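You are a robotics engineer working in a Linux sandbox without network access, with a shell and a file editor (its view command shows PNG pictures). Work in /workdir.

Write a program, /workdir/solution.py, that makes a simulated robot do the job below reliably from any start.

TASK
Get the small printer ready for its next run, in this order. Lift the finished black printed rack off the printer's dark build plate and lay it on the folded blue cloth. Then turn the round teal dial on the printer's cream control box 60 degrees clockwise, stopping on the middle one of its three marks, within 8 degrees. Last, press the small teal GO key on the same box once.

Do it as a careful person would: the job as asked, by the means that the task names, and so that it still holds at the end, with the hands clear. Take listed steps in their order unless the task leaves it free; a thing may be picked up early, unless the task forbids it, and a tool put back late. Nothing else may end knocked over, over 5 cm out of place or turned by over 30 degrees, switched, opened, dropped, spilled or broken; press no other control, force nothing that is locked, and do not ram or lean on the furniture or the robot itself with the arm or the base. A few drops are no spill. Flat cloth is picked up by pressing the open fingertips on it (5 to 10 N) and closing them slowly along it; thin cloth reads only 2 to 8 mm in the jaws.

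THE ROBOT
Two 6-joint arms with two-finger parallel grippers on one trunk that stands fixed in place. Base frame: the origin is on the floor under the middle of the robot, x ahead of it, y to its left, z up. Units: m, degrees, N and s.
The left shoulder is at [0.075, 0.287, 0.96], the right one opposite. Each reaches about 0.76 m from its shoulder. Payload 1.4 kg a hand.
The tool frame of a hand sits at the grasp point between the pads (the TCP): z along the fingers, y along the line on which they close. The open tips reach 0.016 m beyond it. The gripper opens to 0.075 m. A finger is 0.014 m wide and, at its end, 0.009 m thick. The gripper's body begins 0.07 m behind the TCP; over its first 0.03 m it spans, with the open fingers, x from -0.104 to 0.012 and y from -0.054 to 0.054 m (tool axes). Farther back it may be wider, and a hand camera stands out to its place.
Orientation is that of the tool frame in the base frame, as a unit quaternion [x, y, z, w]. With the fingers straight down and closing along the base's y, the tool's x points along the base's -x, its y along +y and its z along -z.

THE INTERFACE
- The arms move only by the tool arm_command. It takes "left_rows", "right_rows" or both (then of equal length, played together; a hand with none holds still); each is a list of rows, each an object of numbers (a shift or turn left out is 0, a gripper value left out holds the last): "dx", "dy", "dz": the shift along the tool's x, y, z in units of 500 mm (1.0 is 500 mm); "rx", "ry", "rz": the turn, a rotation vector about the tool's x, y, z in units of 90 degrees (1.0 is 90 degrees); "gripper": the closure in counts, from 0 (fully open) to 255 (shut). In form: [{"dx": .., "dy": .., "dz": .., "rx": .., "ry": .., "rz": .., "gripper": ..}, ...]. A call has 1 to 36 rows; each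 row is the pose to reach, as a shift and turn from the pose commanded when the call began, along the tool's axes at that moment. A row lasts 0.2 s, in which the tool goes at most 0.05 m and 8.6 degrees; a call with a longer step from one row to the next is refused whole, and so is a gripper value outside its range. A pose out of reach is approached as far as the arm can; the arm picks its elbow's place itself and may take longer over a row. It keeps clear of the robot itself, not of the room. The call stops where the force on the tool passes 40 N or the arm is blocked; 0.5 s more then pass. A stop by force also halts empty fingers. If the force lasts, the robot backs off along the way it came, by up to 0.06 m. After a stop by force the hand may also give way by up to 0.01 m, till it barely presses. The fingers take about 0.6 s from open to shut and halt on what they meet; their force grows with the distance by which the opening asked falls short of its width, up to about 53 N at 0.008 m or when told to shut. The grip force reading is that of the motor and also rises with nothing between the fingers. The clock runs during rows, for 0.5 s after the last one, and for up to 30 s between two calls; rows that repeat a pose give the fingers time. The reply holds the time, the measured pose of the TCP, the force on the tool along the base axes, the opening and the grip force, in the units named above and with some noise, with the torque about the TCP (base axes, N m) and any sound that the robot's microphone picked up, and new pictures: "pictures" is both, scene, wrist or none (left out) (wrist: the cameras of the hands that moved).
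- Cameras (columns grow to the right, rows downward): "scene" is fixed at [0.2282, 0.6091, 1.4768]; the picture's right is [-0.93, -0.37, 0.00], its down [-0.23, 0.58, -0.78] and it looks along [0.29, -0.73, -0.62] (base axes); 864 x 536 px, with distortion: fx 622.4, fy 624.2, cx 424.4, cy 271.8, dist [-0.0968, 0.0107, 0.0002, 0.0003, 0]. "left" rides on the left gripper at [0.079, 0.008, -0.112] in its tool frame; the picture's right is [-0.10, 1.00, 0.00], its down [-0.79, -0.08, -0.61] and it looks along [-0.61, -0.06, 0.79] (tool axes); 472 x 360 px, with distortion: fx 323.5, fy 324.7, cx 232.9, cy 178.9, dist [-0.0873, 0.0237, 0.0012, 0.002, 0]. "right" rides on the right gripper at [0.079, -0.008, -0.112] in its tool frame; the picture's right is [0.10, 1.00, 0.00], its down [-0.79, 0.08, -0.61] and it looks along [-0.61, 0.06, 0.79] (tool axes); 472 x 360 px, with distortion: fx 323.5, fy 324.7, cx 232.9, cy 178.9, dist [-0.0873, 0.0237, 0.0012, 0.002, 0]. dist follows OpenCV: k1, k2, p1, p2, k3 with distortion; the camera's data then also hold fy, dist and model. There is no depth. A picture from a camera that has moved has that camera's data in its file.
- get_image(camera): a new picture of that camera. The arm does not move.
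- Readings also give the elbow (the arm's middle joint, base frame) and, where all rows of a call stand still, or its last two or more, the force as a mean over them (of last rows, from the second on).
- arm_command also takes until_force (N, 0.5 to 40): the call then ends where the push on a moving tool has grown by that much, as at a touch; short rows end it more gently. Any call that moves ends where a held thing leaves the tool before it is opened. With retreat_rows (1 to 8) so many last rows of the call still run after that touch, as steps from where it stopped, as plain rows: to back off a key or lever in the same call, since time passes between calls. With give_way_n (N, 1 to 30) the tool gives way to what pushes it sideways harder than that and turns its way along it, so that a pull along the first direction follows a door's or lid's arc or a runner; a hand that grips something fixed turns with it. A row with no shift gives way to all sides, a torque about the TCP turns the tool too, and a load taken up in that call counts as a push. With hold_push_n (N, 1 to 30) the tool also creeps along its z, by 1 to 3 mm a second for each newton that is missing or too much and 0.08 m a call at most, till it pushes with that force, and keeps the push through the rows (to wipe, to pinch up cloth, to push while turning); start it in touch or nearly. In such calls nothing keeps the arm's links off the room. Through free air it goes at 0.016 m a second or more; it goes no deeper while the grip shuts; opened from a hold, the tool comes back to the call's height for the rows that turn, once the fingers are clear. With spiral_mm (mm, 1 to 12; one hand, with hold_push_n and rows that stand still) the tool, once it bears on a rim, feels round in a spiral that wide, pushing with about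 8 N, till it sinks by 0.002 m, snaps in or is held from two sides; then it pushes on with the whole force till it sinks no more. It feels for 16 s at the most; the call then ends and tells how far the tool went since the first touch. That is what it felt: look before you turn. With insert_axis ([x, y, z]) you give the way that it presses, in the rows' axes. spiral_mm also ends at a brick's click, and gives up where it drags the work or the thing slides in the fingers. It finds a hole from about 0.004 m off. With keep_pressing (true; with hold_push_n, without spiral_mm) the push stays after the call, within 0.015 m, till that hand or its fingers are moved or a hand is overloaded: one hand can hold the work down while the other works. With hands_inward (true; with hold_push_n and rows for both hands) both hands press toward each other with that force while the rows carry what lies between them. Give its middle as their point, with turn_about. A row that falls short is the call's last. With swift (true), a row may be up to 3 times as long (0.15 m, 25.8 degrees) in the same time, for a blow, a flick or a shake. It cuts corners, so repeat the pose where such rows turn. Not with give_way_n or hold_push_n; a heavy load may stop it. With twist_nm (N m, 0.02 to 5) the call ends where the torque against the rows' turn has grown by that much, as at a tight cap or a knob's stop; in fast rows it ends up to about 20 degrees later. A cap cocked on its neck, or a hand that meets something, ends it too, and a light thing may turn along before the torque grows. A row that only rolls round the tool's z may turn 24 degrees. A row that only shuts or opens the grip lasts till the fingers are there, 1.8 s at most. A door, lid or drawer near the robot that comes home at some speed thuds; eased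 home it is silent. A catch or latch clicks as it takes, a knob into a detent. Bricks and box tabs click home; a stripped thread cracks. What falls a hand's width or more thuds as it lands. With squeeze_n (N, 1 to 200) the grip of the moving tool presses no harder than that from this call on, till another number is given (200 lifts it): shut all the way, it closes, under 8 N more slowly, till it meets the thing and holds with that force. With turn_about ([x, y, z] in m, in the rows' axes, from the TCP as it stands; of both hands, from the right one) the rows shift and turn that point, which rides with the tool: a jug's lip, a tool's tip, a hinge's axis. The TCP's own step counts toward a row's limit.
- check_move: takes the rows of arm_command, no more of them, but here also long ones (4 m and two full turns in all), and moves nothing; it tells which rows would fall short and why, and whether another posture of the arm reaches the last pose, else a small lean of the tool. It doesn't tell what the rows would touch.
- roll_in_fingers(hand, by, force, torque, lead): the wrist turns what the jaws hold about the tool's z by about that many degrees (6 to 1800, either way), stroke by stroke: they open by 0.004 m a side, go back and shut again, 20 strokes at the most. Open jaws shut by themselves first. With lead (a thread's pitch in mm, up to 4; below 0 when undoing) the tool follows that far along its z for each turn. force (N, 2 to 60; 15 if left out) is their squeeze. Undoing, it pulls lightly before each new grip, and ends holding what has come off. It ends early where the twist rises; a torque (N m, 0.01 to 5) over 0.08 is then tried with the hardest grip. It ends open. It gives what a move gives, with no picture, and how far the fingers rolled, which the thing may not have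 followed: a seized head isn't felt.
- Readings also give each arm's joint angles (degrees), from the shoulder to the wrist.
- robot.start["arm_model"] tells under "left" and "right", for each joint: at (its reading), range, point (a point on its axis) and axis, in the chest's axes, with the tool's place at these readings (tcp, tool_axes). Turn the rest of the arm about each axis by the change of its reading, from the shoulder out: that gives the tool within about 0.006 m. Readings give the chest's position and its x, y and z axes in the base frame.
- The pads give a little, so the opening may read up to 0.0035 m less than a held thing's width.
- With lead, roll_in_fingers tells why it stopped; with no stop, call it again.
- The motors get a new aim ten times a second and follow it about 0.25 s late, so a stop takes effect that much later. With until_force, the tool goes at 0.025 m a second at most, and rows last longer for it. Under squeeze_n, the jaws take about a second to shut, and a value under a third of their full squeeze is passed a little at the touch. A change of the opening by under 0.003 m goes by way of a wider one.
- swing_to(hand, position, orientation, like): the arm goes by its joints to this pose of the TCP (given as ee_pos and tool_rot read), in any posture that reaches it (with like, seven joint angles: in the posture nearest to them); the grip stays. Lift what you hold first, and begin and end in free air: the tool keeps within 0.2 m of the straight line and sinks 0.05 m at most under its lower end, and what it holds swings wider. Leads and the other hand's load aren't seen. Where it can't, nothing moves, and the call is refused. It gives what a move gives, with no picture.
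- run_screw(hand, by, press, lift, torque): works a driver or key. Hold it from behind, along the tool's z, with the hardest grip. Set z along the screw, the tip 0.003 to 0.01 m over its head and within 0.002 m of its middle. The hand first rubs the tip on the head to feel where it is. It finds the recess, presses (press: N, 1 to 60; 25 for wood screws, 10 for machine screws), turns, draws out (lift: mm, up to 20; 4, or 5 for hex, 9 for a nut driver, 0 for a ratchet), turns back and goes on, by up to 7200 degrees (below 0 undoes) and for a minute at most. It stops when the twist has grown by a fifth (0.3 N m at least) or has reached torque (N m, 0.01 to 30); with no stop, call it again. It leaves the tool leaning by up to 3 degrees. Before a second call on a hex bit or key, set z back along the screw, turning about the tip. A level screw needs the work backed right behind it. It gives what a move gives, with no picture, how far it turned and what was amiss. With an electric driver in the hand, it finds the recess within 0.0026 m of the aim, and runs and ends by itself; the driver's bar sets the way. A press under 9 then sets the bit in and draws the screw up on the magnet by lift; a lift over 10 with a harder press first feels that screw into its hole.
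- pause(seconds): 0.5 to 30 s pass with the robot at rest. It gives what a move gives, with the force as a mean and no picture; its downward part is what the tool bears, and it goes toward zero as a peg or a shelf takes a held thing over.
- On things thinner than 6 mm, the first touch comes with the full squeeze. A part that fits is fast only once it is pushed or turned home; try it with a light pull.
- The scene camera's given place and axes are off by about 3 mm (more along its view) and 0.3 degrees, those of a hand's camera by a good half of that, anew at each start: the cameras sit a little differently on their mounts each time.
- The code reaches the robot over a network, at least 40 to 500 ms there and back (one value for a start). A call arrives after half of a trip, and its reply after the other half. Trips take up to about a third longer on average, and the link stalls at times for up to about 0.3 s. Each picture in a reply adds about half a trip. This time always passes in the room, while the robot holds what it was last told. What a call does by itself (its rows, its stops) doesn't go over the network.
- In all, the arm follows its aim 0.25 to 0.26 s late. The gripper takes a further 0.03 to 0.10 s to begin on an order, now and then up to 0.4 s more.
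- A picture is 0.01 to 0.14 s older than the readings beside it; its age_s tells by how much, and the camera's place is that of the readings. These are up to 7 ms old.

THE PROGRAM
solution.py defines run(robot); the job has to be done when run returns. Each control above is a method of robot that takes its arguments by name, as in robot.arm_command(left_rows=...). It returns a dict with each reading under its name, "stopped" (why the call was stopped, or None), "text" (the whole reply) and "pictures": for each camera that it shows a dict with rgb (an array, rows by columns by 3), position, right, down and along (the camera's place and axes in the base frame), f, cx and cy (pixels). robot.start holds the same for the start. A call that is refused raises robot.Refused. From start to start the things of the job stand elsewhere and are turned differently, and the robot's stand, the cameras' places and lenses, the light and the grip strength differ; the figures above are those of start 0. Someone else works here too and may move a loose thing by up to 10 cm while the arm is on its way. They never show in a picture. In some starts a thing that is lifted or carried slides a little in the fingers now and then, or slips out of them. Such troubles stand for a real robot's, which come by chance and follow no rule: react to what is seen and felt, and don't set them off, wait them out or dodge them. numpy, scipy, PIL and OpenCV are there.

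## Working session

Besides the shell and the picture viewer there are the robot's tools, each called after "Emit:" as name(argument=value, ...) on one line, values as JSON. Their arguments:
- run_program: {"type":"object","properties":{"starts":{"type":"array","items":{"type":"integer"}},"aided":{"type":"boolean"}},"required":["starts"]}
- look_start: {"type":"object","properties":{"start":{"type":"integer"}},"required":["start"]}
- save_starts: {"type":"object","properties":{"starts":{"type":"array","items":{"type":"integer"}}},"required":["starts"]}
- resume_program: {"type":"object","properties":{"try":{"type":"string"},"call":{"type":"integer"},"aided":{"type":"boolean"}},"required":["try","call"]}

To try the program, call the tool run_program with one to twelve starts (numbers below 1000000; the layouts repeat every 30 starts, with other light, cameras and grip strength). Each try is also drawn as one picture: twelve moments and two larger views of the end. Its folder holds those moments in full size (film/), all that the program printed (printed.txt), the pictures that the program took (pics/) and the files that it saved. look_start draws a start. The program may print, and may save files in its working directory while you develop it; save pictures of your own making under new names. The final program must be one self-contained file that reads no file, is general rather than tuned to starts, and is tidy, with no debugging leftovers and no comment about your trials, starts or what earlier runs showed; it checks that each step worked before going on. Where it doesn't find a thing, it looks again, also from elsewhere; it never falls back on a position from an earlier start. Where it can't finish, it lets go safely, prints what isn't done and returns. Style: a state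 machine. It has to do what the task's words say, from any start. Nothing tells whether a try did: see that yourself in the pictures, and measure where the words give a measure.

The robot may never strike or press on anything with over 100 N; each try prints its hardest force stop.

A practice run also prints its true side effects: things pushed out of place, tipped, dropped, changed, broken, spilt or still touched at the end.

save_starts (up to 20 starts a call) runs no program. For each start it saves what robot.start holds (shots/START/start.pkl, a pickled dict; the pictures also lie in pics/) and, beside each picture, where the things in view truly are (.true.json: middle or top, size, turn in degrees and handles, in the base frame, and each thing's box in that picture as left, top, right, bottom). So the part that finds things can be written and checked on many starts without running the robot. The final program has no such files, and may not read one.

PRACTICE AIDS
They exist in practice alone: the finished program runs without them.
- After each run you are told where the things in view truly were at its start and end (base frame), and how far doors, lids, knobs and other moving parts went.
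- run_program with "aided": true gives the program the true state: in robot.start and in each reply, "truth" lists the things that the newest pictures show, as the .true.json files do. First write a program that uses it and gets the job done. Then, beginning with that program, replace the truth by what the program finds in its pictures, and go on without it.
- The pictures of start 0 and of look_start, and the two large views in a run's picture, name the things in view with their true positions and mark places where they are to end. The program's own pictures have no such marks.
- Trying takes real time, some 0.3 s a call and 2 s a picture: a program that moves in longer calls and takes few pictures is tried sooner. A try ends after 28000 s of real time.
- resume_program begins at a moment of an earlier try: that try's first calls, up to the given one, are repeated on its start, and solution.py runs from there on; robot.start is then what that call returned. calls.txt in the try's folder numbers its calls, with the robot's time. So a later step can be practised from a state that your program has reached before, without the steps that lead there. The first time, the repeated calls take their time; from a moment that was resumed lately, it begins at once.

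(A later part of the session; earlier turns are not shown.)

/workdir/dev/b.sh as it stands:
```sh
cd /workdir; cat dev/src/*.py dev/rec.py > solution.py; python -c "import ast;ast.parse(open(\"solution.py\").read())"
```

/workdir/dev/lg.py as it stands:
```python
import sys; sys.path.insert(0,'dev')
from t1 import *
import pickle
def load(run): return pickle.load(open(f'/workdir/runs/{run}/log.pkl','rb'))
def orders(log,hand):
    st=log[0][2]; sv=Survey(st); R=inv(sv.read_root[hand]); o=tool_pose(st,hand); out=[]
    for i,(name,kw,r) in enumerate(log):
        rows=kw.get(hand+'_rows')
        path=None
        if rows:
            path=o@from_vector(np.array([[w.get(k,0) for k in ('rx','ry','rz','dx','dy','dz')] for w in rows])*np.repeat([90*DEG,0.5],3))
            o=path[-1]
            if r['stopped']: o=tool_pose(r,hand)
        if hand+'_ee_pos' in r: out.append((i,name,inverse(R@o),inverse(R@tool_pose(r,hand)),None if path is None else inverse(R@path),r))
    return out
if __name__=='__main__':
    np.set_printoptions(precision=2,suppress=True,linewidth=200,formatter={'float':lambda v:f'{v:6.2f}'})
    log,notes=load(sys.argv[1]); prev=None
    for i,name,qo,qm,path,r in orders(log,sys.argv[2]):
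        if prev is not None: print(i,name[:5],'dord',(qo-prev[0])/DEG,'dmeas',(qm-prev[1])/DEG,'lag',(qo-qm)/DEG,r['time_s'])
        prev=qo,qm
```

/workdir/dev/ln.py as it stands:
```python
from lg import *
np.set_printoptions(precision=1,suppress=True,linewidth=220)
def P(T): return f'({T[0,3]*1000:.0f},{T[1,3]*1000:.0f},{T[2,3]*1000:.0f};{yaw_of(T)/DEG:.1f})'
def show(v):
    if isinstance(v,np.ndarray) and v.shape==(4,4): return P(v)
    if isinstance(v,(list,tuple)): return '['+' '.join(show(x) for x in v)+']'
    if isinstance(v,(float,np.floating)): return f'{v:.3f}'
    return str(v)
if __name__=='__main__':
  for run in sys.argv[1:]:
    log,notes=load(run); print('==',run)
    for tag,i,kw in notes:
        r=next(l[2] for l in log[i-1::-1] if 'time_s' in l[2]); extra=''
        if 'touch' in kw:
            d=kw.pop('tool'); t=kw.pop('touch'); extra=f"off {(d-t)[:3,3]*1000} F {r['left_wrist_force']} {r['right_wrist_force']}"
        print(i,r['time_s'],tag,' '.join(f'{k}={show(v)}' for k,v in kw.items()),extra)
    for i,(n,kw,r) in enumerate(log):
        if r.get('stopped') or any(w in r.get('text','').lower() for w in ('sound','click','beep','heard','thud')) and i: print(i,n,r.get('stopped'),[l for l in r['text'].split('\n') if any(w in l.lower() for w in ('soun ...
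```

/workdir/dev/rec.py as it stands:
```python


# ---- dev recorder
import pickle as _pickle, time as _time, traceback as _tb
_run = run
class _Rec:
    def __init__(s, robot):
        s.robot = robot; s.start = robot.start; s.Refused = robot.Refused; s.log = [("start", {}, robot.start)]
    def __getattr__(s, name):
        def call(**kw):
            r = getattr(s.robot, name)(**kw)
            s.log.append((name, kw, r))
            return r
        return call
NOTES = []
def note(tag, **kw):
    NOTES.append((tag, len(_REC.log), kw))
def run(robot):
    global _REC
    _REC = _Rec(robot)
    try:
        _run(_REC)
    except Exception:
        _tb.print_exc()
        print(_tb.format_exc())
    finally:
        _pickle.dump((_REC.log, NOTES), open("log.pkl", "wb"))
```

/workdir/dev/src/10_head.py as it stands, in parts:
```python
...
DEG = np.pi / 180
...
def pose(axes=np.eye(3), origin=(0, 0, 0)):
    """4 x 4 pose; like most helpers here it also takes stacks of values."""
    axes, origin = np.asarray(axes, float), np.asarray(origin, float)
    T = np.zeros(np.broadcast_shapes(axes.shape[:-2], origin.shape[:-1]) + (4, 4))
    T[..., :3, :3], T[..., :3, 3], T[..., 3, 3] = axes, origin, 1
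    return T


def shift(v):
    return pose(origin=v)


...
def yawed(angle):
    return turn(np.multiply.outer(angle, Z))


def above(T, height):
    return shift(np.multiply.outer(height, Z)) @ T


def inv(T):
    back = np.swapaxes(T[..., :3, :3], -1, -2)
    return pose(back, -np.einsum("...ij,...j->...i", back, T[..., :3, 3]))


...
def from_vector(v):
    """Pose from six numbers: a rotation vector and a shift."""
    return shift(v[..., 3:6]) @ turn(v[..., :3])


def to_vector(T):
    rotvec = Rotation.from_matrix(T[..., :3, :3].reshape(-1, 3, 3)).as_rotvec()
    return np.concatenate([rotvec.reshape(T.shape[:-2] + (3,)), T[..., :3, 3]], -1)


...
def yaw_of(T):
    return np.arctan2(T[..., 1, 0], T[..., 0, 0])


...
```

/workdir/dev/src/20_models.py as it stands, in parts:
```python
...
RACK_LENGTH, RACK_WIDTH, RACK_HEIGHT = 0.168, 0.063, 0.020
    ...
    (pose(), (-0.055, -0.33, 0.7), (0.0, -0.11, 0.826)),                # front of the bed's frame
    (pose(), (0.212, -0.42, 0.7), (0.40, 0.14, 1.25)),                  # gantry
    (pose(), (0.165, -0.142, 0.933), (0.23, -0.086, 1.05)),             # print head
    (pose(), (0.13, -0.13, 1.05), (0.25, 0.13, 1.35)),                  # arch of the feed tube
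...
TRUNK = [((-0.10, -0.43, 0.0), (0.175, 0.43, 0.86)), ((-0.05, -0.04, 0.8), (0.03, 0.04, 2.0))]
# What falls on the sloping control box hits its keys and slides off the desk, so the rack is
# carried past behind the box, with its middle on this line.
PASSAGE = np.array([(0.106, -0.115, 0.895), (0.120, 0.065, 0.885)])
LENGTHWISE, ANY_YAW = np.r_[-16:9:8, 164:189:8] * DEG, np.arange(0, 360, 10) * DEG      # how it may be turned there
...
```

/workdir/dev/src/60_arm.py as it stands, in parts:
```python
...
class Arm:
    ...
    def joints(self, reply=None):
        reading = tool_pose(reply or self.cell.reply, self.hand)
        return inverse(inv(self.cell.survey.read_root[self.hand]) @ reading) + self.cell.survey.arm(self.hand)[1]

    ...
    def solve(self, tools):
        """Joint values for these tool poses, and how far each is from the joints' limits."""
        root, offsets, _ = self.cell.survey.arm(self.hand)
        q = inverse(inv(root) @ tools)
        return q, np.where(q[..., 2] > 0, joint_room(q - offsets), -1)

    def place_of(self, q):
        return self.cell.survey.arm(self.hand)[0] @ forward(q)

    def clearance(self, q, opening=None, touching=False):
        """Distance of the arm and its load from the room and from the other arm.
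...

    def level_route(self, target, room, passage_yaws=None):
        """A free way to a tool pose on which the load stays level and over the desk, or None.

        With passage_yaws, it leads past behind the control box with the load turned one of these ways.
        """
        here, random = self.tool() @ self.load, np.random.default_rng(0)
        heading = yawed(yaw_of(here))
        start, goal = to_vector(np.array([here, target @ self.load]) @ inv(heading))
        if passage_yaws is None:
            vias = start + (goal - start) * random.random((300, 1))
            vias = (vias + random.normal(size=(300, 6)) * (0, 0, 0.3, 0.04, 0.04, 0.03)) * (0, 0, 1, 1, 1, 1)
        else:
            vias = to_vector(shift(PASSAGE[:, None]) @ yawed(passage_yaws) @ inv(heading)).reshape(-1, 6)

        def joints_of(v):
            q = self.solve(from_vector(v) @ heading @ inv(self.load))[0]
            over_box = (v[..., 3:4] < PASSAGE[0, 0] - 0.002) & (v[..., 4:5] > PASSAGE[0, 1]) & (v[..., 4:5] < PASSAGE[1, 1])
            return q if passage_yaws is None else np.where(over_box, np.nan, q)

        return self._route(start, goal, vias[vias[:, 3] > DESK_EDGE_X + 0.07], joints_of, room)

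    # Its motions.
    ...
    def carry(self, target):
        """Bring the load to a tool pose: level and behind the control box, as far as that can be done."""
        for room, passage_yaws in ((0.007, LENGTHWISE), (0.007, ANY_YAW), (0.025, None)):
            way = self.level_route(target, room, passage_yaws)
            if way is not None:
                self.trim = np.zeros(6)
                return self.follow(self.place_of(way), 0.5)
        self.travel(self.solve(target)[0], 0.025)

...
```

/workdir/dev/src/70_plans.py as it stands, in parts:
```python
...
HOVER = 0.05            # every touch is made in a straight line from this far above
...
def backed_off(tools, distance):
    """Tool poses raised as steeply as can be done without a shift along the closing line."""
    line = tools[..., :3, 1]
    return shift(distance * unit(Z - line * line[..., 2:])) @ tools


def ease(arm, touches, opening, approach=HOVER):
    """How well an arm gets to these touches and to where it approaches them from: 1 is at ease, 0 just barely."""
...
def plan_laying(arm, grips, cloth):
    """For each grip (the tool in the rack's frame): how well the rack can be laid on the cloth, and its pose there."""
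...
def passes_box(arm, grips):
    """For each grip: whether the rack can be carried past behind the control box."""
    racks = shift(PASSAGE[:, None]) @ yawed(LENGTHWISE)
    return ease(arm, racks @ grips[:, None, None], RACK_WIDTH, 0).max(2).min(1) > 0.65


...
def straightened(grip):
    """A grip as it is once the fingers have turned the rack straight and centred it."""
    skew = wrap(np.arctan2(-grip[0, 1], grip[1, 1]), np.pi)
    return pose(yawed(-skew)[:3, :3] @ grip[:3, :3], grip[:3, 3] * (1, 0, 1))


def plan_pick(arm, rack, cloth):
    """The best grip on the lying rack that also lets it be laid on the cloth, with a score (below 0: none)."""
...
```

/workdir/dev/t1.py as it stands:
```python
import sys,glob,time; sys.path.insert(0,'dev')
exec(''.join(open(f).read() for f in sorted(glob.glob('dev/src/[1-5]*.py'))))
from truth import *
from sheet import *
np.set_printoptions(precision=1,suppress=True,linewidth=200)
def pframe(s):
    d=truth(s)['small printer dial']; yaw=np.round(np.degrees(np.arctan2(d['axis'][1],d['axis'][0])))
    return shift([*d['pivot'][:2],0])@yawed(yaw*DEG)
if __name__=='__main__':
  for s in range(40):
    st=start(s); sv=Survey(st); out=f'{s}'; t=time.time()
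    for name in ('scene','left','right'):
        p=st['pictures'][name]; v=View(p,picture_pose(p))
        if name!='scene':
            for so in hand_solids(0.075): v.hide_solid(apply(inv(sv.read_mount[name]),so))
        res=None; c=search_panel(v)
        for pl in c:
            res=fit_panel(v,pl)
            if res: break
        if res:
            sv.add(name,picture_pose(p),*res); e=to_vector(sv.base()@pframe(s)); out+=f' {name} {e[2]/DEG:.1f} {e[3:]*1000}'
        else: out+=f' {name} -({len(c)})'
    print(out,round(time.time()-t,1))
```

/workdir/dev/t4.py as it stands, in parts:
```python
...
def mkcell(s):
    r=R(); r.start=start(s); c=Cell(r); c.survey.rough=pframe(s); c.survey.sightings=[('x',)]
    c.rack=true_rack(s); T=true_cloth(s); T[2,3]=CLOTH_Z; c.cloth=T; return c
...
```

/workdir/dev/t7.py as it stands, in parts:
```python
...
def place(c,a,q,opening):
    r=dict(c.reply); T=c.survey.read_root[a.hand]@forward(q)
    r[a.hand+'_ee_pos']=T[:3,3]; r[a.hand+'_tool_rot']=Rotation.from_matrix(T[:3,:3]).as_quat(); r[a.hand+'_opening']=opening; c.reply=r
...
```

```bash
cd /workdir; cat > dev/t15.py <<'E'
from t7 import *
for s in [0,3,6,23,26]:
    c=mkcell(s)
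    place(c,c.arms['left'],np.array([45,-15,95,70,0,0])*DEG,0.075); place(c,c.arms['right'],np.array([-45,-15,95,70,0,0])*DEG,0.075)
    a=c.arms['right']; sc,g=plan_pick(a,c.rack,c.cloth)
    g2=straightened(g); l,rk=plan_laying(a,g2[None],c.cloth); r0=c.rack
    place(c,a,a.solve(above(c.rack@g,0.05))[0],0.062); a.load=inv(g2); c.rack=None
    print(s)
    for p in PASSAGE:
        yaws=LENGTHWISE; q,room=a.solve(shift(p)@yawed(yaws)@g2); gap=a.clearance(q)
        print('  ',' '.join(f'{y/DEG:.0f}:{r/DEG:.0f}/{d*1000:.1f}' for y,r,d in zip(yaws,room,gap) if r>-0.5))
E
python dev/t15.py; diff dev/src_v2/20_models.py dev/src/20_models.py
```

```text
0
   -16:32/16.3 -8:29/17.4 0:23/18.0 8:11/17.4
   -16:44/2.3 -8:46/3.4 0:46/6.0 8:43/3.4
3
   -16:25/16.3 -8:24/17.4 0:19/18.0 8:10/17.4
   -16:33/2.3 -8:36/3.4 0:36/6.0 8:35/3.4
6
   164:50/16.3 172:45/17.4 180:38/18.0 188:26/17.4
   164:67/2.3 172:67/3.4 180:66/6.0 188:61/3.4
23
   -16:34/14.8 -8:33/16.7 0:29/18.0 8:23/17.4
   -16:42/-0.5 -8:44/3.4 0:45/6.0 8:43/3.4
26
   164:15/16.3 172:9/17.4 180:-7/18.0
   164:45/2.3 172:45/3.4 180:43/6.0 188:40/3.4
25a26
> UPTURN = shift(RACK_HEIGHT * Z) @ turn(np.pi * X)       # lays it on its back in the same place
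30c31
< # What the arms keep clear of: (frame, low corner, high corner).
---
> # Boxes as (frame, low corner, high corner): what a fallen rack may rest on, and all that the arms keep clear of.
32c33
< FURNITURE = [
---
> SUPPORTS = [
34d34
<     (pose(), (DESK_EDGE_X, -1.5, 0.62), (0.8, 1.5, DESK_Z)),            # desk
35a36
>     (pose(), (DESK_EDGE_X, -1.5, 0.62), (0.8, 1.5, DESK_Z)),            # desk
36a38,40
>     (pose(), (0.19, -0.087, 0.7), (0.25, -0.033, 0.826)),               # motor at the foot of the gantry
> ]
> FURNITURE = SUPPORTS + [
54c58,63
< PASSAGE = np.array([(0.110, -0.115, PLATE_Z + 0.045), (0.110, 0.065, PLATE_Z + 0.045)])
---
> PASSAGE = np.array([(0.106, -0.115, 0.895), (0.120, 0.065, 0.885)])
> LENGTHWISE, ANY_YAW = np.r_[-16:9:8, 164:189:8] * DEG, np.arange(0, 360, 10) * DEG      # how it may be turned there
> 
> 
> def cloth_box(cloth):
>     return cloth, (-CLOTH_SIDE / 2, -CLOTH_SIDE / 2, DESK_Z - CLOTH_Z), (CLOTH_SIDE / 2, CLOTH_SIDE / 2, 0)
```

```bash
cd /workdir; cat dev/drop2.py; sed -n 1,80p dev/drop.py; ls runs/029_start22 runs/029_start22/pics | head -40
```

```text
from drop import *
from collections import Counter
Ms=[]
for mu,damp in ((0.2,0.5),(0.3,0.35),(0.25,1),(0.35,0.5)):
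    m=model(mu); m.geom_solref[:]=(0.006,damp); Ms.append(m)
rng=np.random.default_rng(0)
ys=np.arange(-0.11,0.101,0.006)
def line(x,zf,yaw):
    s=''
    for m in Ms:
        for y in ys:
            T=shift((x+rng.normal()*0.003,y,zf(y)+abs(rng.normal())*0.002))@yawed((yaw+rng.normal()*2)*DEG)@turn(rng.normal(size=3)*DEG)
            s+=kind(*drop(m,T,(0,0.08,0),rng.normal(size=3)*0.3))
        s+=' '
    c=Counter(s); n=len(Ms)*len(ys)
    return s+' '+' '.join(f'{k}{100*c[k]/n:3.0f}' for k in 'FKUSr')
high=lambda y:0.88
low=lambda y:np.interp(y,(-0.055,-0.035),(0.858,0.84))
if __name__=='__main__':
  for name,zf in (('high',high),('low ',low)):
    for x in (0.095,0.11,0.125):
        for yaw in (-45,-25,0,25,180):
            if name=='low ' and abs(yaw) in (45,25): zz=lambda y:0.858
            else: zz=zf
            print(name,f'{x:.3f} {yaw:4d}',line(x,zz,yaw),flush=True)
"""my own rough model of the measured geometry: what becomes of a rack that is let go somewhere"""
import sys; sys.path.insert(0,'dev')
from t1 import *
import mujoco
def box(name,F,lo,hi):
    lo,hi=np.array(lo),np.array(hi); c=apply(F,(lo+hi)/2); q=Rotation.from_matrix(F[:3,:3]).as_quat()[[3,0,1,2]]
    return f'<geom name="{name}" type="box" pos="{" ".join(map(str,c))}" quat="{" ".join(map(str,q))}" size="{" ".join(map(str,(hi-lo)/2))}"/>'
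def model(mu,cloth=None):
    I=pose(); G=[box('desk',I,(-0.112,-1,0.72),(0.7,1,0.76)),box('slab',PANEL,(-0.032,-0.066,-0.025),(0.087,0.042,-0.001)),
      box('stand',I,(0.0,-0.045,0.76),(0.07,0.025,0.785)),box('bracket',I,(0.025,-0.11,0.76),(0.055,-0.04,0.775)),
      box('bed',I,(-0.029,-0.347,0.83),(0.211,-0.093,0.85)),box('frame',I,(-0.05,-0.33,0.76),(0.4,-0.11,0.81)),
      box('motor',I,(0.19,-0.085,0.76),(0.25,-0.035,0.825)),box('rods',I,(0.212,-0.07,0.8),(0.25,-0.04,1.1)),box('psu',I,(0.235,-0.03,0.76),(0.4,0.06,0.95)),
      box('spool',I,(0.17,0.15,0.76),(0.3,0.35,0.85)),
      box('go',PANEL,(-0.0165,-0.055,-0.002),(-0.0075,-0.041,0.0012)),box('type',PANEL,(0.0155,-0.0585,-0.002),(0.0245,-0.0415,0.0012))]
    c=apply(PANEL,(0,0,0.005)); q=Rotation.from_matrix(PANEL[:3,:3]).as_quat()[[3,0,1,2]]
    G.append(f'<geom name="dial" type="cylinder" pos="{" ".join(map(str,c))}" quat="{" ".join(map(str,q))}" size="0.0164 0.005"/>')
    if cloth is not None: G.append(box('cloth',cloth,(-0.082,-0.082,-0.02),(0.082,0.082,0)))
    R=[box('r',I,(-0.083,-0.0315,0),(0.082,0.006,0.0155))]+[box(f't{k}',I,(-0.081+0.034*k,0.006,0),(-0.059+0.034*k,0.030,0.019)) for k in range(5)]
    xml=f'''<mujoco><option timestep="0.002" cone="elliptic" impratio="5"/><default><geom friction="{mu} 0.005 0.0001" density="500" solref="0.008 1"/></default>
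    <worldbody>{"".join(G)}<body name="rack"><freejoint/>{"".join(R)}</body></worldbody></mujoco>'''
    return mujoco.MjModel.from_xml_string(xml)
def drop(m,T,v=(0,0,0),w=(0,0,0)):
    d=mujoco.MjData(m); d.qpos[:3]=T[:3,3]; d.qpos[3:]=Rotation.from_matrix(T[:3,:3]).as_quat()[[3,0,1,2]]; d.qvel[:3]=v; d.qvel[3:]=w
    keys={m.geom(n).id for n in('go','type')}; hit=False
    for k in range(120):
        mujoco.mj_step(m,d,5)
        if d.ncon and not hit: hit=bool(keys&set(d.contact.geom[:d.ncon].ravel().tolist()))
        if d.qpos[2]<0.68 or (k>25 and abs(d.qvel).max()<0.005): break
    return pose(Rotation.from_quat(d.qpos[[4,5,6,3]]).as_matrix(),d.qpos[:3]),hit
def kind(E,hit):
    if E[2,3]<0.7: return 'F'
    if hit: return 'K'
    tilt=np.degrees(np.arccos(np.clip(E[2,2],-1,1))); roll=abs(np.degrees(np.arcsin(E[2,1])))
    if tilt>140: return 'U'
    if tilt>50: return 'S'
    if tilt<5: return '.'
    return 'l' if roll<15 else 'r'
if __name__=='__main__':
    obs=[((104,-89,876),135,0,'floor'),((104,-73,874),-9,0,'(92,-65,848) 17 t25'),((106,-53,877),-2,0,'(108,-52,836) -2 t1'),((106,-27,878),159,0,'(117,-3,816) 160 t32'),((66,18,864),39,0,'(31,13,828) 46 t11'),((105,35,873),-1,0,'(129,62,792) 4 t90'),((104,50,876),-1,0,'(108,110,769) 14 t174')]
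    for mu in (0.2,0.3,0.45,0.7):
        m=model(mu); print('mu',mu)
        for p,yaw,_,o in obs:
            E,hit=drop(m,shift((np.array(p)+(3,0,3))/1000)@yawed(yaw*DEG)); c=apply(E,(0,0,0.01))*1000
            print(f'   ({c[0]:.0f},{c[1]:.0f},{c[2]:.0f}) {yaw_of(E)/DEG:.0f} t{np.degrees(np.arccos(E[2,2])):.0f} {kind(E,hit)}   seen {o}')
runs/029_start22:
calls.txt
film
film.png
log.pkl
pics
printed.txt
solution.py

runs/029_start22/pics:
000_left.json
000_left.png
000_right.json
000_right.png
000_scene.json
000_scene.png
002_scene.json
002_scene.png
007_right.json
007_right.png
011_right.json
011_right.png
015_right.json
015_right.png
018_right.json
018_right.png
021_scene.json
021_scene.png
023_scene.json
023_scene.png
026_right.json
026_right.png
032_right.json
032_right.png
044_scene.json
044_scene.png
045_right.json
045_right.png
058_scene.json
058_scene.png
```

View /workdir/start0/pics/000_scene.png

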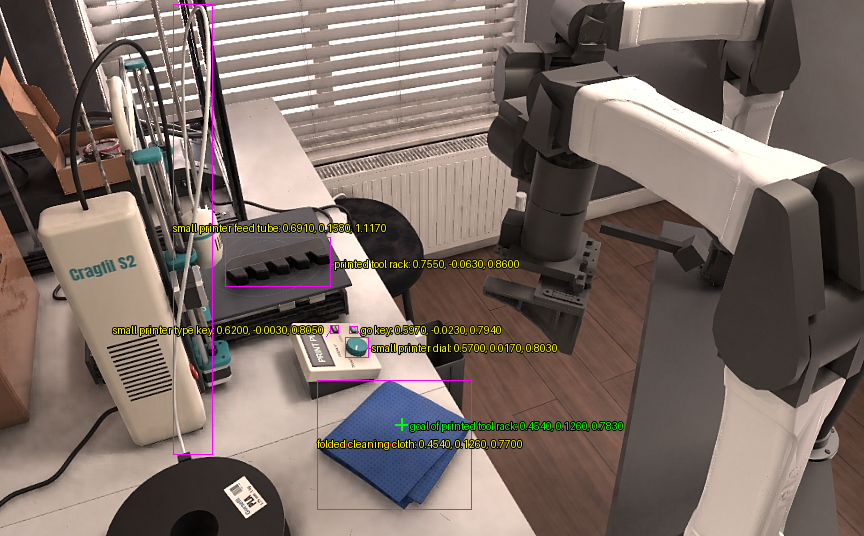

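```bash
cd /workdir; python - <<'E'
p='dev/src/20_models.py'; s=open(p).read()
s=s.replace('''    (pose(), (0.212, -0.42, 0.7), (0.40, 0.14, 1.25)),                  # gantry
''','''    (pose(), (0.212, -0.42, 0.7), (0.40, -0.02, 1.25)),                 # gantry
    (pose(), (0.226, -0.02, 0.7), (0.40, 0.14, 1.25)),                  # power supply
''')
open(p,'w').write(s)
E
time python dev/t7.py
```

```text
 0 sc2.60 rack(72,-188,-0) p 21 x -40 lay(-7,158,-14) (106,-115,0) (120,65,0) room 16 gap 11 dial h-42 p75 1.0
 1 sc2.69 rack(71,-187,-0) p 30 x -24 lay(16,292,16) (106,-115,0) (120,65,8) room 17 gap 9 dial h90 p90 1.3
 2 sc2.65 rack(72,-188,-0) p 21 x -32 lay(17,281,16) (106,-115,0) (120,65,8) room 17 gap 9 dial h-60 p80 1.2
 3 sc2.72 rack(72,-187,-0) p 36 x -16 lay(20,280,21) (106,-115,-0) (120,65,8) room 16 gap 9 dial h96 p90 1.3
 4 sc2.69 rack(72,-188,-0) p 21 x -24 lay(-13,223,34) (106,-115,0) (120,65,8) room 12 gap 9 dial h-60 p80 1.1
 5 sc1.72 rack(14,-182,-83) p 27 x -79 lay(-14,229,2) (106,-115,-16) (120,65,-16) room 13 gap 9 dial h-42 p75 1.0
 6 sc1.99 rack(9,-173,87) p 27 x  72 lay(-27,198,-144) (106,-115,164) (120,65,180) room 16 gap 11 dial h-60 p80 1.0
 7 sc2.60 rack(72,-188,-0) p 21 x -40 lay(-35,147,-48) (106,-115,-0) (120,65,-16) room 16 gap 11 dial h-42 p75 1.0
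 8 sc2.61 rack(23,-192,94) p 33 x  40 lay(-10,190,166) (106,-115,164) (120,65,164) room 12 gap 9 dial h-60 p80 1.0
 9 sc2.70 rack(72,-187,-0) p 30 x -24 lay(-1,271,1) (106,-115,0) (120,65,-0) room 17 gap 11 dial h90 p90 0.9
10 sc2.76 rack(71,-187,-0) p 36 x   0 lay(4,185,-10) (106,-115,-0) (120,65,0) room 16 gap 11 dial h90 p90 1.2
11 sc2.66 rack(71,-187,-0) p 27 x -24 lay(17,219,-6) (106,-115,-8) (120,65,8) room 13 gap 10 dial h-48 p80 0.7
12 sc2.69 rack(72,-188,-0) p 21 x -24 lay(-25,197,-8) (106,-115,-0) (120,65,-0) room 12 gap 11 dial h-60 p80 1.0
13 sc2.74 rack(16,-204,-88) p 30 x  -8 lay(-21,185,26) (106,-115,-16) (120,65,-16) room 18 gap 9 dial h-60 p80 1.3
14 sc2.60 rack(73,-187,-0) p 21 x -40 lay(-1,250,10) (106,-115,0) (120,65,8) room 16 gap 9 dial h-42 p75 1.0
15 sc2.39 rack(72,-187,-0) p 18 x -64 lay(-30,291,43) (106,-115,0) (120,65,8) room 13 gap 9 dial h-24 p70 0.8
16 sc1.97 rack(9,-196,96) p 24 x  72 lay(-9,286,-172) (106,-115,164) (120,65,164) room 18 gap 9 dial h-42 p75 1.0
17 sc2.29 rack(8,-258,87) p 30 x  56 lay(-30,162,-160) (106,-115,164) (120,65,172) room 18 gap 10 dial h90 p90 1.2
18 sc2.70 rack(72,-187,-0) p 30 x -24 lay(-35,156,35) (106,-115,-0) (120,65,8) room 16 gap 9 dial h90 p90 1.0
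19 sc2.65 rack(56,-312,174) p 21 x  24 lay(-24,229,-152) (106,-115,-172) (120,65,-172) room 14 gap 9 dial h138 p80 0.8
20 sc2.70 rack(71,-187,-0) p 27 x -24 lay(-11,173,-35) (106,-115,-8) (120,65,-8) room 13 gap 11 dial h-48 p80 0.8
21 sc2.70 rack(72,-187,-0) p 33 x -24 lay(21,153,13) (106,-115,-0) (120,65,8) room 12 gap 9 dial h-60 p80 1.1
22 sc2.70 rack(72,-187,-0) p 30 x -24 lay(-10,144,24) (106,-115,0) (120,65,8) room 17 gap 9 dial h90 p90 1.0
23 sc2.76 rack(72,-188,-0) p 42 x  -8 lay(-10,288,72) (106,-115,8) (120,65,8) room 23 gap 9 dial h96 p90 1.0
24 sc2.70 rack(71,-187,-0) p 27 x -24 lay(3,322,19) (106,-115,-0) (120,65,8) room 12 gap 9 dial h-48 p80 0.7
25 sc2.58 rack(6,-238,-81) p 27 x -40 lay(-2,165,3) (106,-115,-16) (120,65,-16) room 15 gap 9 dial h90 p90 1.2
26 sc2.76 rack(2,-176,97) p 39 x   8 lay(11,214,-153) (106,-115,164) (120,65,172) room 14 gap 10 dial h-60 p80 1.2
27 sc2.66 rack(72,-188,-0) p 21 x -24 lay(12,315,11) (106,-115,-0) (120,65,0) room 12 gap 11 dial h-60 p80 0.8
28 sc2.08 rack(108,-305,4) p 27 x -56 lay(-15,175,40) NO WAY dial h54 p55 0.2
29 sc2.75 rack(72,-187,-0) p 33 x  -8 lay(-6,225,-8) (106,-115,0) (120,65,0) room 20 gap 11 dial h96 p90 0.9
real	1m39.110s
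user	1m30.702s
sys	0m6.359s
```

```bash
cd /workdir; sed -i 's/for s in \[0,3,6,23,26\]/for s in [28]/' dev/t15.py; cat >> dev/t15.py <<'E'
    print(a.joints()/DEG, a.clearance(a.joints()), a.solve(backed_off(rk[0]@g2,HOVER))[0]/DEG)
    for room,yaws in ((0.007, LENGTHWISE), (0.007, ANY_YAW), (0.025, None)):
        w=a.level_route(backed_off(rk[0]@g2,HOVER),room,yaws)
        if w is None: print(None); continue
        R_=a.place_of(w)@a.load; print(' '.join(f'({R_[k,0,3]*1000:.0f},{R_[k,1,3]*1000:.0f},{yaw_of(R_[k])/DEG:.0f})' for k in range(60,len(w),60)))
    print(plan_pick(c.arms['left'],r0,c.cloth)[0])
E
python dev/t15.py
```

```text
28
   -16:21/16.3 -8:36/17.4 0:45/18.0 8:52/17.4
   
[ 11.9  30.9  88.7 -16.1  -7.1   3.6] 0.016508360942629093 [ 53.   71.5  30.2   2.1 -11.6   6. ]
None
None
(-29,157,41)
-1
```

```bash
cd /workdir; cat >> dev/t15.py <<'E'
    for y in (-0.05,0,0.03,0.065):
      for x in (0.12,0.11,0.10,0.09,0.08):
        yaws=np.arange(-40,80,10)*DEG; q,room=a.solve(shift((x,y,0.885))@yawed(yaws)@g2); gap=a.clearance(q)
        print(y,x,'  ',' '.join(f'{y/DEG:.0f}:{r/DEG:.0f}/{d*1000:.0f}' for y,r,d in zip(yaws,room,gap) if r>-0.5))
E
python dev/t15.py
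```

```text
28
   -16:21/16.3 -8:36/17.4 0:45/18.0 8:52/17.4
   
[ 11.9  30.9  88.7 -16.1  -7.1   3.6] 0.016508360942629093 [ 53.   71.5  30.2   2.1 -11.6   6. ]
None
None
(-29,157,41)
-1
-0.05 0.12    0:17/6 10:31/3 20:38/2 30:40/4 40:38/4 50:31/4 60:17/4
-0.05 0.11    0:23/16 10:35/13 20:42/12 30:44/14 40:42/8 50:36/4 60:24/4
-0.05 0.1    -10:2/23 0:28/26 10:39/23 20:45/22 30:48/24 40:46/14 50:40/4 60:30/4 70:7/4
-0.05 0.09    -10:11/28 0:32/30 10:43/33 20:49/32 30:51/34 40:50/22 50:45/6 60:35/4 70:17/4
-0.05 0.08    -10:17/31 0:36/31 10:46/35 20:52/35 30:54/35 40:53/31 50:49/11 60:40/4 70:24/4
0 0.12    10:6/6 20:20/16 30:25/15 40:24/4 50:17/4 60:-8/4
0 0.11    10:14/15 20:26/22 30:30/22 40:29/8 50:23/4 60:8/4
0 0.1    10:20/24 20:30/30 30:35/31 40:34/14 50:29/4 60:17/4
0 0.09    0:4/36 10:25/34 20:35/38 30:39/37 40:39/22 50:34/6 60:24/4 70:-2/4
0 0.08    0:12/46 10:30/44 20:39/47 30:43/42 40:43/31 50:38/11 60:29/4 70:11/4
0.03 0.12    20:1/16 30:11/18 40:11/4 50:1/4
0.03 0.11    20:11/26 30:18/28 40:19/8 50:12/4
0.03 0.1    10:-3/37 20:17/36 30:24/36 40:24/14 50:19/4 60:3/4
0.03 0.09    10:8/45 20:23/45 30:29/44 40:30/22 50:25/6 60:13/4
0.03 0.08    10:15/46 20:28/48 30:33/47 40:34/31 50:30/11 60:20/4 70:-9/4
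0.065 0.12    
0.065 0.11    40:-8/20
0.065 0.1    30:4/37 40:7/25 50:-2/4
0.065 0.09    20:-2/39 30:12/40 40:15/31 50:10/6
0.065 0.08    20:8/43 30:19/45 40:21/38 50:17/11 60:4/4
```

```bash
cd /workdir; python - <<'E'
p='dev/src/20_models.py'; s=open(p).read()
old=s[s.index("# What falls on the sloping control box"):s.index("def cloth_box")]
new='''# What falls on the sloping control box hits its keys and slides off the desk, so the rack is carried
# past behind the box. A passage holds the rack's possible poses at its two ends; the best comes first.
_PASSAGE_ENDS = np.array([[(0.106, -0.115, 0.895)], [(0.120, 0.065, 0.885)]])
PASSAGES = [shift(_PASSAGE_ENDS) @ yawed(np.r_[-16:9:8, 164:189:8] * DEG)]
PASSAGES += [shift(_PASSAGE_ENDS - nearer * X) @ yawed(np.arange(0, 360, 10) * DEG) for nearer in (0, 0.03)]


'''
s=s.replace(old,new); open(p,'w').write(s)
p='dev/src/60_arm.py'; s=open(p).read()
s=s.replace('''    def level_route(self, target, room, passage_yaws=None):
        """A free way to a tool pose on which the load stays level and over the desk, or None.

        With passage_yaws, it leads past behind the control box with the load turned one of these ways.
        """
''','''    def level_route(self, target, room, passage=None):
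        """A free way to a tool pose on which the load stays level and over the desk, or None.

        With a passage, it keeps behind the control box.
        """
''')
s=s.replace('''        if passage_yaws is None:
            vias = start''','''        if passage is None:
            vias = start''')
s=s.replace('''            vias = to_vector(shift(PASSAGE[:, None]) @ yawed(passage_yaws) @ inv(heading)).reshape(-1, 6)
''','''            vias = to_vector(passage @ inv(heading)).reshape(-1, 6)
''')
s=s.replace('''            q = self.solve(from_vector(v) @ heading @ inv(self.load))[0]
            over_box = (v[..., 3:4] < PASSAGE[0, 0] - 0.002) & (v[..., 4:5] > PASSAGE[0, 1]) & (v[..., 4:5] < PASSAGE[1, 1])
            return q if passage_yaws is None else np.where(over_box, np.nan, q)
''','''            q = self.solve(from_vector(v) @ heading @ inv(self.load))[0]
            if passage is not None:
                (front, right), (_, left) = passage[:, 0, :2, 3]
                q[(v[..., 3] < front - 0.002) & (v[..., 4] > right + 1e-6) & (v[..., 4] < left - 1e-6)] = np.nan
            return q
''')
s=s.replace('''        for room, passage_yaws in ((0.007, LENGTHWISE), (0.007, ANY_YAW), (0.025, None)):
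            way = self.level_route(target, room, passage_yaws)
''','''        for passage in PASSAGES + [None]:
            way = self.level_route(target, 0.025 if passage is None else 0.007, passage)
''')
open(p,'w').write(s)
p='dev/src/70_plans.py'; s=open(p).read()
s=s.replace('''    racks = shift(PASSAGE[:, None]) @ yawed(LENGTHWISE)
    return ease(arm, racks @ grips[:, None, None], RACK_WIDTH, 0).max(2).min(1) > 0.65''','''    return ease(arm, PASSAGES[0] @ grips[:, None, None], RACK_WIDTH, 0).max(2).min(1) > 0.65''')
open(p,'w').write(s)
E
grep -n "PASSAGE\|LENGTHWISE\|ANY_YAW" dev/src/*.py
cat > dev/t15.py <<'E'
from t7 import *
for s in map(int,sys.argv[1:]):
    c=mkcell(s)
    place(c,c.arms['left'],np.array([45,-15,95,70,0,0])*DEG,0.075); place(c,c.arms['right'],np.array([-45,-15,95,70,0,0])*DEG,0.075)
    a=c.arms['right']; sc,g=plan_pick(a,c.rack,c.cloth)
    g2=straightened(g); l,rk=plan_laying(a,g2[None],c.cloth); r0=c.rack
    place(c,a,a.solve(above(c.rack@g,0.05))[0],0.062); a.load=inv(g2); c.rack=None
    print(s)
    for p in PASSAGES+[None]:
        w=a.level_route(backed_off(rk[0]@g2,HOVER),0.025 if p is None else 0.007,p)
        if w is None: print(None); continue
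        R_=a.place_of(w)@a.load; print(' '.join(f'({R_[k,0,3]*1000:.0f},{R_[k,1,3]*1000:.0f},{yaw_of(R_[k])/DEG:.0f})' for k in range(60,len(w),60)))
E
python dev/t15.py 28 0 6
```

```text
dev/src/20_models.py:59:_PASSAGE_ENDS = np.array([[(0.106, -0.115, 0.895)], [(0.120, 0.065, 0.885)]])
dev/src/20_models.py:60:PASSAGES = [shift(_PASSAGE_ENDS) @ yawed(np.r_[-16:9:8, 164:189:8] * DEG)]
dev/src/20_models.py:61:PASSAGES += [shift(_PASSAGE_ENDS - nearer * X) @ yawed(np.arange(0, 360, 10) * DEG) for nearer in (0, 0.03)]
dev/src/60_arm.py:175:        for passage in PASSAGES + [None]:
dev/src/70_plans.py:41:    return ease(arm, PASSAGES[0] @ grips[:, None, None], RACK_WIDTH, 0).max(2).min(1) > 0.65
28
None
None
(90,65,30)
(-29,157,41)
0
(106,-115,0) (120,65,0)
(106,-115,0) (120,65,0)
(90,65,-10)
(-12,-93,-5)
6
(106,-115,164) (120,65,180)
(106,-115,150) (120,65,180)
(76,-115,110) (90,65,-170)
(71,109,-165)
```

```bash
cd /workdir; sh dev/b.sh; wc -l solution.py
```

```text
1610 solution.py
```

Emit:
run_program(starts=[18,22,26])

```text
start 18: the program ran to its end; ended at 242 s after 110 calls; force stops 0; side effects: none; picture: runs/030_start18/film.png
truly, at the start (base frame, m): printed tool rack middle [0.719, -0.098, 0.86], turned 45.0 degrees; folded cleaning cloth middle [0.401, 0.069, 0.77], turned -145.0 degrees; small printer dial middle [0.535, -0.018, 0.803], turned to 0.0 degrees (shut 0.0, open 120.0); go key middle [0.562, -0.059, 0.794], slid to -0.0 (shut 0.0, open 0.002); usb stick middle [0.368, 0.389, 0.764], turned -25.0 degrees; brass nozzle middle [0.418, 0.44, 0.769], turned -45.0 degrees; nozzle dish middle [0.428, 0.449, 0.767], turned 45.0 degrees; brass nozzle middle [0.435, 0.457, 0.769], turned -45.0 degrees; crimson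 pla spool middle [0.555, 0.343, 0.81], turned -25.0 degrees; printed enclosure middle [0.35, 0.52, 0.771], turned -45.0 degrees; art brush middle [0.211, 0.536, 0.765], turned -43.0 degrees; small printer type key middle [0.585, -0.039, 0.805], slid to -0.0 (shut 0.0, open 0.002); printed sensor case middle [0.474, 0.523, 0.768], turned -54.0 degrees; marker pen middle [0.215, 0.569, 0.769], turned -48.0 degrees; printed plaque middle [0.266, 0.599, 0.767], turned -45.0 degrees; small printer feed tube middle [0.655, 0.122, 1.117]
truly, at the end (base frame, m): printed tool rack middle [0.409, 0.074, 0.79], turned 82.0 degrees; folded cleaning cloth middle [0.401, 0.069, 0.77], turned -145.0 degrees; small printer dial middle [0.535, -0.018, 0.803], turned to 60.4 degrees (shut 0.0, open 120.0); go key middle [0.562, -0.059, 0.794], slid to -0.0 (shut 0.0, open 0.002); art brush middle [0.211, 0.536, 0.765], turned -43.0 degrees; marker pen middle [0.215, 0.569, 0.769], turned -48.0 degrees; printed enclosure middle [0.35, 0.52, 0.771], turned -45.0 degrees; printed plaque middle [0.266, 0.599, 0.767], turned -45.0 degrees; usb stick middle [0.368, 0.389, 0.764], turned -25.0 degrees; brass nozzle middle [0.418, 0.44, 0.769], turned -45.0 degrees; nozzle dish middle [0.428, 0.449, 0.767], turned 45.0 degrees; brass nozzle middle [0.435, 0.457, 0.769], turned -45.0 degrees; filler tin middle [0.198, 0.672, 0.771], turned -45.0 degrees; filler tin lid middle [0.129, 0.646, 0.762], turned -20.0 degrees; printed sensor case middle [0.474, 0.523, 0.768], turned -54.0 degrees; dryer lid middle [0.407, 0.747, 0.884], turned to -0.0 degrees (shut 0.0, open 95.0)
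truly, parts that move: small printer dial turns from 0 (shut) to 120 (open) degrees: 0 at the start, 0 to 60.4 on the way, 60.4 at the end; go key slides from 0 (shut) to 2 (open) mm: -0 at the start, -0 to 2 on the way, -0 at the end; small printer type key slides from 0 (shut) to 2 (open) mm: -0 at the start, -0 to -0 on the way, -0 at the end; dryer lid turns from 0 (shut) to 95 (open) degrees: -0 at the start, -0 to -0 on the way, -0 at the end; small printer head slides from -15 (shut) to 210 (open) mm: 0 at the start, 0 to 0 on the way, 0 at the end; small printer bed slides from 0 (shut) to 170 (open) mm: 0 at the start, 0 to 0.1 on the way, 0.1 at the end; small printer beam slides from -80 (shut) to 80 (open) mm: 0 at the start, 0 to 0 on the way, 0 at the end; small printer power switch turns from -12 (shut) to 12 (open) degrees: 12 at the start, 12 to 12 on the way, 12 at the end
The printer is ready.

start 22: the program ran to its end; ended at 223 s after 118 calls; force stops 0; side effects: none; picture: runs/030_start22/film.png
truly, at the start (base frame, m): printed tool rack middle [0.719, -0.098, 0.86], turned 45.0 degrees; folded cleaning cloth middle [0.427, 0.078, 0.77], turned 24.0 degrees; small printer dial middle [0.535, -0.018, 0.803], turned to 0.0 degrees (shut 0.0, open 120.0); go key middle [0.562, -0.059, 0.794], slid to -0.0 (shut 0.0, open 0.002); small printer type key middle [0.585, -0.039, 0.805], slid to -0.0 (shut 0.0, open 0.002); small printer feed tube middle [0.655, 0.122, 1.117]; usb stick middle [0.368, 0.389, 0.764], turned -25.0 degrees; crimson pla spool middle [0.555, 0.343, 0.81], turned -25.0 degrees
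truly, at the end (base frame, m): printed tool rack middle [0.432, 0.078, 0.79], turned 69.0 degrees; folded cleaning cloth middle [0.427, 0.078, 0.77], turned 24.0 degrees; small printer dial middle [0.535, -0.018, 0.803], turned to 59.0 degrees (shut 0.0, open 120.0); go key middle [0.562, -0.059, 0.794], slid to -0.0 (shut 0.0, open 0.002); printed enclosure middle [0.35, 0.52, 0.771], turned -45.0 degrees; usb stick middle [0.368, 0.389, 0.764], turned -25.0 degrees; dryer dial middle [0.369, 0.598, 0.784], turned to 0.0 degrees (shut 0.0, open 120.0); brass nozzle middle [0.418, 0.44, 0.769], turned -45.0 degrees; nozzle dish middle [0.428, 0.449, 0.767], turned 45.0 degrees; printed sensor case middle [0.474, 0.523, 0.768], turned -54.0 degrees; dryer lid middle [0.407, 0.747, 0.884], turned to -0.0 degrees (shut 0.0, open 95.0); glue stick middle [0.498, 0.605, 0.808], turned -45.0 degrees; crimson pla spool middle [0.555, 0.343, 0.81], turned -25.0 degrees; filament dryer middle [0.413, 0.753, 0.796], turned -45.0 degrees
truly, parts that move: small printer dial turns from 0 (shut) to 120 (open) degrees: 0 at the start, 0 to 59 on the way, 59 at the end; go key slides from 0 (shut) to 2 (open) mm: -0 at the start, -0 to 1.3 on the way, -0 at the end; small printer type key slides from 0 (shut) to 2 (open) mm: -0 at the start, -0 to -0 on the way, -0 at the end; dryer dial turns from 0 (shut) to 120 (open) degrees: 0 at the start, 0 to 0 on the way, 0 at the end; dryer lid turns from 0 (shut) to 95 (open) degrees: -0 at the start, -0 to -0 on the way, -0 at the end; small printer bed slides from 0 (shut) to 170 (open) mm: 0 at the start, 0 to 0 on the way, 0 at the end; small printer head slides from -15 (shut) to 210 (open) mm: 0 at the start, 0 to 0 on the way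, 0 at the end; small printer power switch turns from -12 (shut) to 12 (open) degrees: 12 at the start, 12 to 12 on the way, 12 at the end
The printer is ready.

start 26: the program ran to its end; ended at 206 s after 109 calls; force stops 0; side effects: none; picture: runs/030_start26/film.png
truly, at the start (base frame, m): printed tool rack middle [0.662, -0.211, 0.86], turned 142.0 degrees; folded cleaning cloth middle [0.392, 0.071, 0.77], turned -153.0 degrees; small printer dial middle [0.535, -0.089, 0.803], turned to 0.0 degrees (shut 0.0, open 120.0); go key middle [0.562, -0.129, 0.794], slid to -0.0 (shut 0.0, open 0.002); usb stick middle [0.368, 0.318, 0.764], turned -25.0 degrees; brass nozzle middle [0.418, 0.369, 0.769], turned -45.0 degrees; printed enclosure middle [0.35, 0.449, 0.771], turned -45.0 degrees; nozzle dish middle [0.428, 0.378, 0.767], turned 45.0 degrees; brass nozzle middle [0.435, 0.386, 0.769], turned -45.0 degrees; art brush middle [0.211, 0.465, 0.765], turned -43.0 degrees; crimson pla spool middle [0.555, 0.272, 0.81], turned -25.0 degrees; marker pen middle [0.215, 0.499, 0.769], turned -48.0 degrees; dryer dial middle [0.369, 0.528, 0.784], turned to 0.0 degrees (shut 0.0, open 120.0); printed sensor case middle [0.474, 0.453, 0.768], turned -54.0 degrees; printed plaque middle [0.266, 0.528, 0.767], turned -45.0 degrees; dryer start key middle [0.329, 0.577, 0.786], slid to -0.0 (shut 0.0, open 0.002)
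truly, at the end (base frame, m): printed tool rack middle [0.401, 0.067, 0.79], turned 159.0 degrees; folded cleaning cloth middle [0.392, 0.071, 0.77], turned -153.0 degrees; small printer dial middle [0.535, -0.089, 0.803], turned to 58.9 degrees (shut 0.0, open 120.0); go key middle [0.562, -0.129, 0.794], slid to -0.0 (shut 0.0, open 0.002); marker pen middle [0.215, 0.499, 0.769], turned -48.0 degrees; art brush middle [0.211, 0.465, 0.765], turned -43.0 degrees; printed plaque middle [0.266, 0.528, 0.767], turned -45.0 degrees; dryer start key middle [0.329, 0.577, 0.786], slid to -0.0 (shut 0.0, open 0.002); filler tin middle [0.198, 0.601, 0.771], turned -45.0 degrees; printed enclosure middle [0.35, 0.449, 0.771], turned -45.0 degrees; filler tin lid middle [0.129, 0.575, 0.762], turned -20.0 degrees; dryer dial middle [0.369, 0.528, 0.784], turned to 0.0 degrees (shut 0.0, open 120.0); dryer lid middle [0.407, 0.676, 0.884], turned to -0.0 degrees (shut 0.0, open 95.0); bench scale tare button middle [0.073, 0.632, 0.779], slid to -0.0 (shut 0.0, open 0.002); usb stick middle [0.368, 0.318, 0.764], turned -25.0 degrees; brass nozzle middle [0.418, 0.369, 0.769], turned -45.0 degrees
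truly, parts that move: small printer dial turns from 0 (shut) to 120 (open) degrees: 0 at the start, 0 to 58.9 on the way, 58.9 at the end; go key slides from 0 (shut) to 2 (open) mm: -0 at the start, -0 to 2 on the way, -0 at the end; dryer dial turns from 0 (shut) to 120 (open) degrees: 0 at the start, 0 to 0 on the way, 0 at the end; dryer start key slides from 0 (shut) to 2 (open) mm: -0 at the start, -0 to -0 on the way, -0 at the end; dryer lid turns from 0 (shut) to 95 (open) degrees: -0 at the start, -0 to -0 on the way, -0 at the end; bench scale tare button slides from 0 (shut) to 2 (open) mm: -0 at the start, -0 to -0 on the way, -0 at the end; small printer type key slides from 0 (shut) to 2 (open) mm: -0 at the start, -0 to -0 on the way, -0 at the end; small printer head slides from -15 (shut) to 210 (open) mm: 0 at the start, 0 to 0 on the way, 0 at the end
The printer is ready.
```

```bash
cd /workdir; python dev/ln.py 030_start18 030_start22 030_start26 | cut -c1-220
```

```text
== 030_start18
7 10.9 panel ok=True 
11 22.3 panel ok=True 
14 28.6 panel ok=True 
17 35.0 panel ok=True 
19 37.6 cloth cloth=(-28,148,780;0.0) match=0.648 
22 44.1 cloth cloth=(-34,150,780;81.0) match=0.897 
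24 46.8 racks fits=[[(73,-188,850;-0.3) 0.723] [(201,-150,850;90.8) 0.340]] 
27 54.1 racks fits=[[(71,-190,850;-0.2) 0.718] [(71,-190,850;-0.2) 0.718]] 
31 67.3 racks fits=[[(71,-190,850;-0.1) 0.665] [(71,-190,850;-0.1) 0.664]] 
39 90.3 racks fits=[[(73,-188,850;-0.2) 0.773] [(73,-188,850;-0.2) 0.771]] 
39 90.3 hover rack=(71,-190,850;-0.1) here=0.773 best=(73,-188,850;-0.2) there=0.773 own=0.631 
41 98.1 down height=0.000 
42 100.4 shut opening=0.063 grip=(-24,-0,14;-180.0) off [ 0.4 -1.1  2.3] F [0.6, 0.1, 0.3] [2.0, 1.4, 3.9]
49 112.8 overcloth here=0.765 best=(-36,148,780;81.0) there=0.770 opening=0.063 
56 125.4 down height=0.003 opening=0.063 
63 138.8 laid fit=0.803 rack=(-26,154,780;37.4) cloth=(-34,148,780;81.0) 
66 147.4 panel ok=True 
66 147.4 pointer angle=1.053 
74 163.2 down height=0.001 
75 164.7 shut opening=0.032 off [ 0.3 -2.8 -0.4] F [1.0, 0.9, -0.7] [1.4, 0.4, 2.5]
83 181.9 panel ok=True 
83 181.9 pointer angle=-0.020 
86 186.9 panel ok=True 
90 198.1 panel ok=True 
104 224.7 press bearing=0.013 off [ 1.6 -0.8 -1.6] F [0.8, -0.3, -0.3] [-2.2, -1.6, 4.0]
109 233.2 panel ok=True 
109 233.2 display same=0.273 clicks=1 
75 arm_command None ['heard: click']
103 arm_command None ['heard: click']
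== 030_start22
7 10.7 panel ok=True 
10 15.2 panel ok=True 
14 24.4 panel ok=True 
17 29.0 panel ok=True 
19 30.5 cloth cloth=(-16,140,780;69.0) match=0.830 
21 32.4 racks fits=[[(71,-189,850;-0.0) 0.761] [(66,-153,850;-180.0) 0.398]] 
24 39.0 racks fits=[[(71,-189,850;-0.7) 0.770] [(71,-189,850;-0.6) 0.769]] 
28 53.8 racks fits=[[(72,-189,850;-0.4) 0.763] [(72,-189,850;-0.4) 0.762]] 
42 82.7 racks fits=[[(-41,500,760;-135.1) 0.390] [(-33,492,760;45.1) 0.275]] 
42 82.7 hover rack=(72,-189,850;-0.4) here=0.243 best=(-41,500,760;-135.1) there=0.390 own=0.594 
48 96.8 down height=0.001 
49 98.6 shut opening=0.062 grip=(-16,-0,14;-180.0) off [ 3.8 -1.1  3.3] F [0.4, 0.7, 0.8] [0.8, -0.9, 3.0]
55 108.7 overcloth here=0.635 best=(-10,142,780;78.0) there=0.641 opening=0.062 
60 116.1 down height=0.005 opening=0.062 
67 128.1 laid fit=0.816 rack=(-6,140,780;24.5) cloth=(-16,144,780;69.0) 
70 134.9 panel ok=True 
70 134.9 pointer angle=1.044 
79 148.7 down height=0.001 
80 149.9 shut opening=0.032 off [0.1 0.7 0.9] F [0.1, -0.5, -0.8] [-0.5, -1.5, 1.7]
88 165.4 panel ok=True 
88 165.4 pointer angle=0.017 
91 168.7 panel ok=True 
95 178.5 panel ok=True 
109 200.3 press bearing=0.011 off [ 0.2 -0.9  0.3] F [0.5, 0.5, 0.5] [3.8, 2.6, 1.5]
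114 208.2 panel ok=True 
118 217.9 panel ok=True 
118 217.9 display same=0.263 clicks=1 
80 arm_command None ['heard: click']
108 arm_command None ['heard: click']
== 030_start26
7 10.7 panel ok=True 
11 20.3 panel ok=True 
14 25.6 panel ok=True 
17 30.0 panel ok=True 
19 31.6 cloth cloth=(10,210,780;69.0) match=0.472 
22 36.0 cloth cloth=(8,210,780;69.0) match=0.914 
24 37.8 racks fits=[[(3,-176,850;96.7) 0.861] [(109,-109,850;-0.3) 0.363]] 
27 44.3 racks fits=[[(2,-178,850;96.9) 0.830] [(2,-177,850;96.8) 0.830]] 
31 56.4 racks fits=[[(3,-176,850;97.1) 0.716] [(3,-176,850;97.1) 0.715]] 
43 85.2 racks fits=[[(1,-177,850;95.1) 0.749] [(1,-177,850;95.1) 0.749]] 
43 85.2 hover rack=(3,-176,850;97.1) here=0.749 best=(1,-177,850;95.1) there=0.749 own=0.314 
45 91.6 down height=0.001 
46 92.8 shut opening=0.062 grip=(8,-0,16;-0.0) off [-0.5 -1.4  3.1] F [-0.1, 0.1, 1.5] [-2.1, -0.2, 0.0]
55 110.0 overcloth here=0.602 best=(8,208,780;72.0) there=0.614 opening=0.062 
59 116.0 down height=0.007 opening=0.062 
66 126.6 laid fit=0.928 rack=(13,208,780;113.3) cloth=(10,208,780;72.0) 
69 134.3 panel ok=True 
69 134.3 pointer angle=1.044 
79 150.0 down height=0.000 
80 151.2 shut opening=0.032 off [-0.1  1.1  1.4] F [-0.2, 0.8, -0.6] [-4.1, -1.6, 2.6]
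88 164.7 panel ok=True 
88 164.7 pointer angle=0.021 
91 168.5 panel ok=True 
95 179.5 panel ok=True 
103 190.6 press bearing=0.015 off [ 4.4 -3.3  1. ] F [0.5, 0.1, -0.2] [-1.5, -0.1, 4.8]
108 198.1 panel ok=True 
108 198.1 display same=0.272 clicks=1 
80 arm_command None ['heard: click']
102 arm_command None ['heard: click']
```

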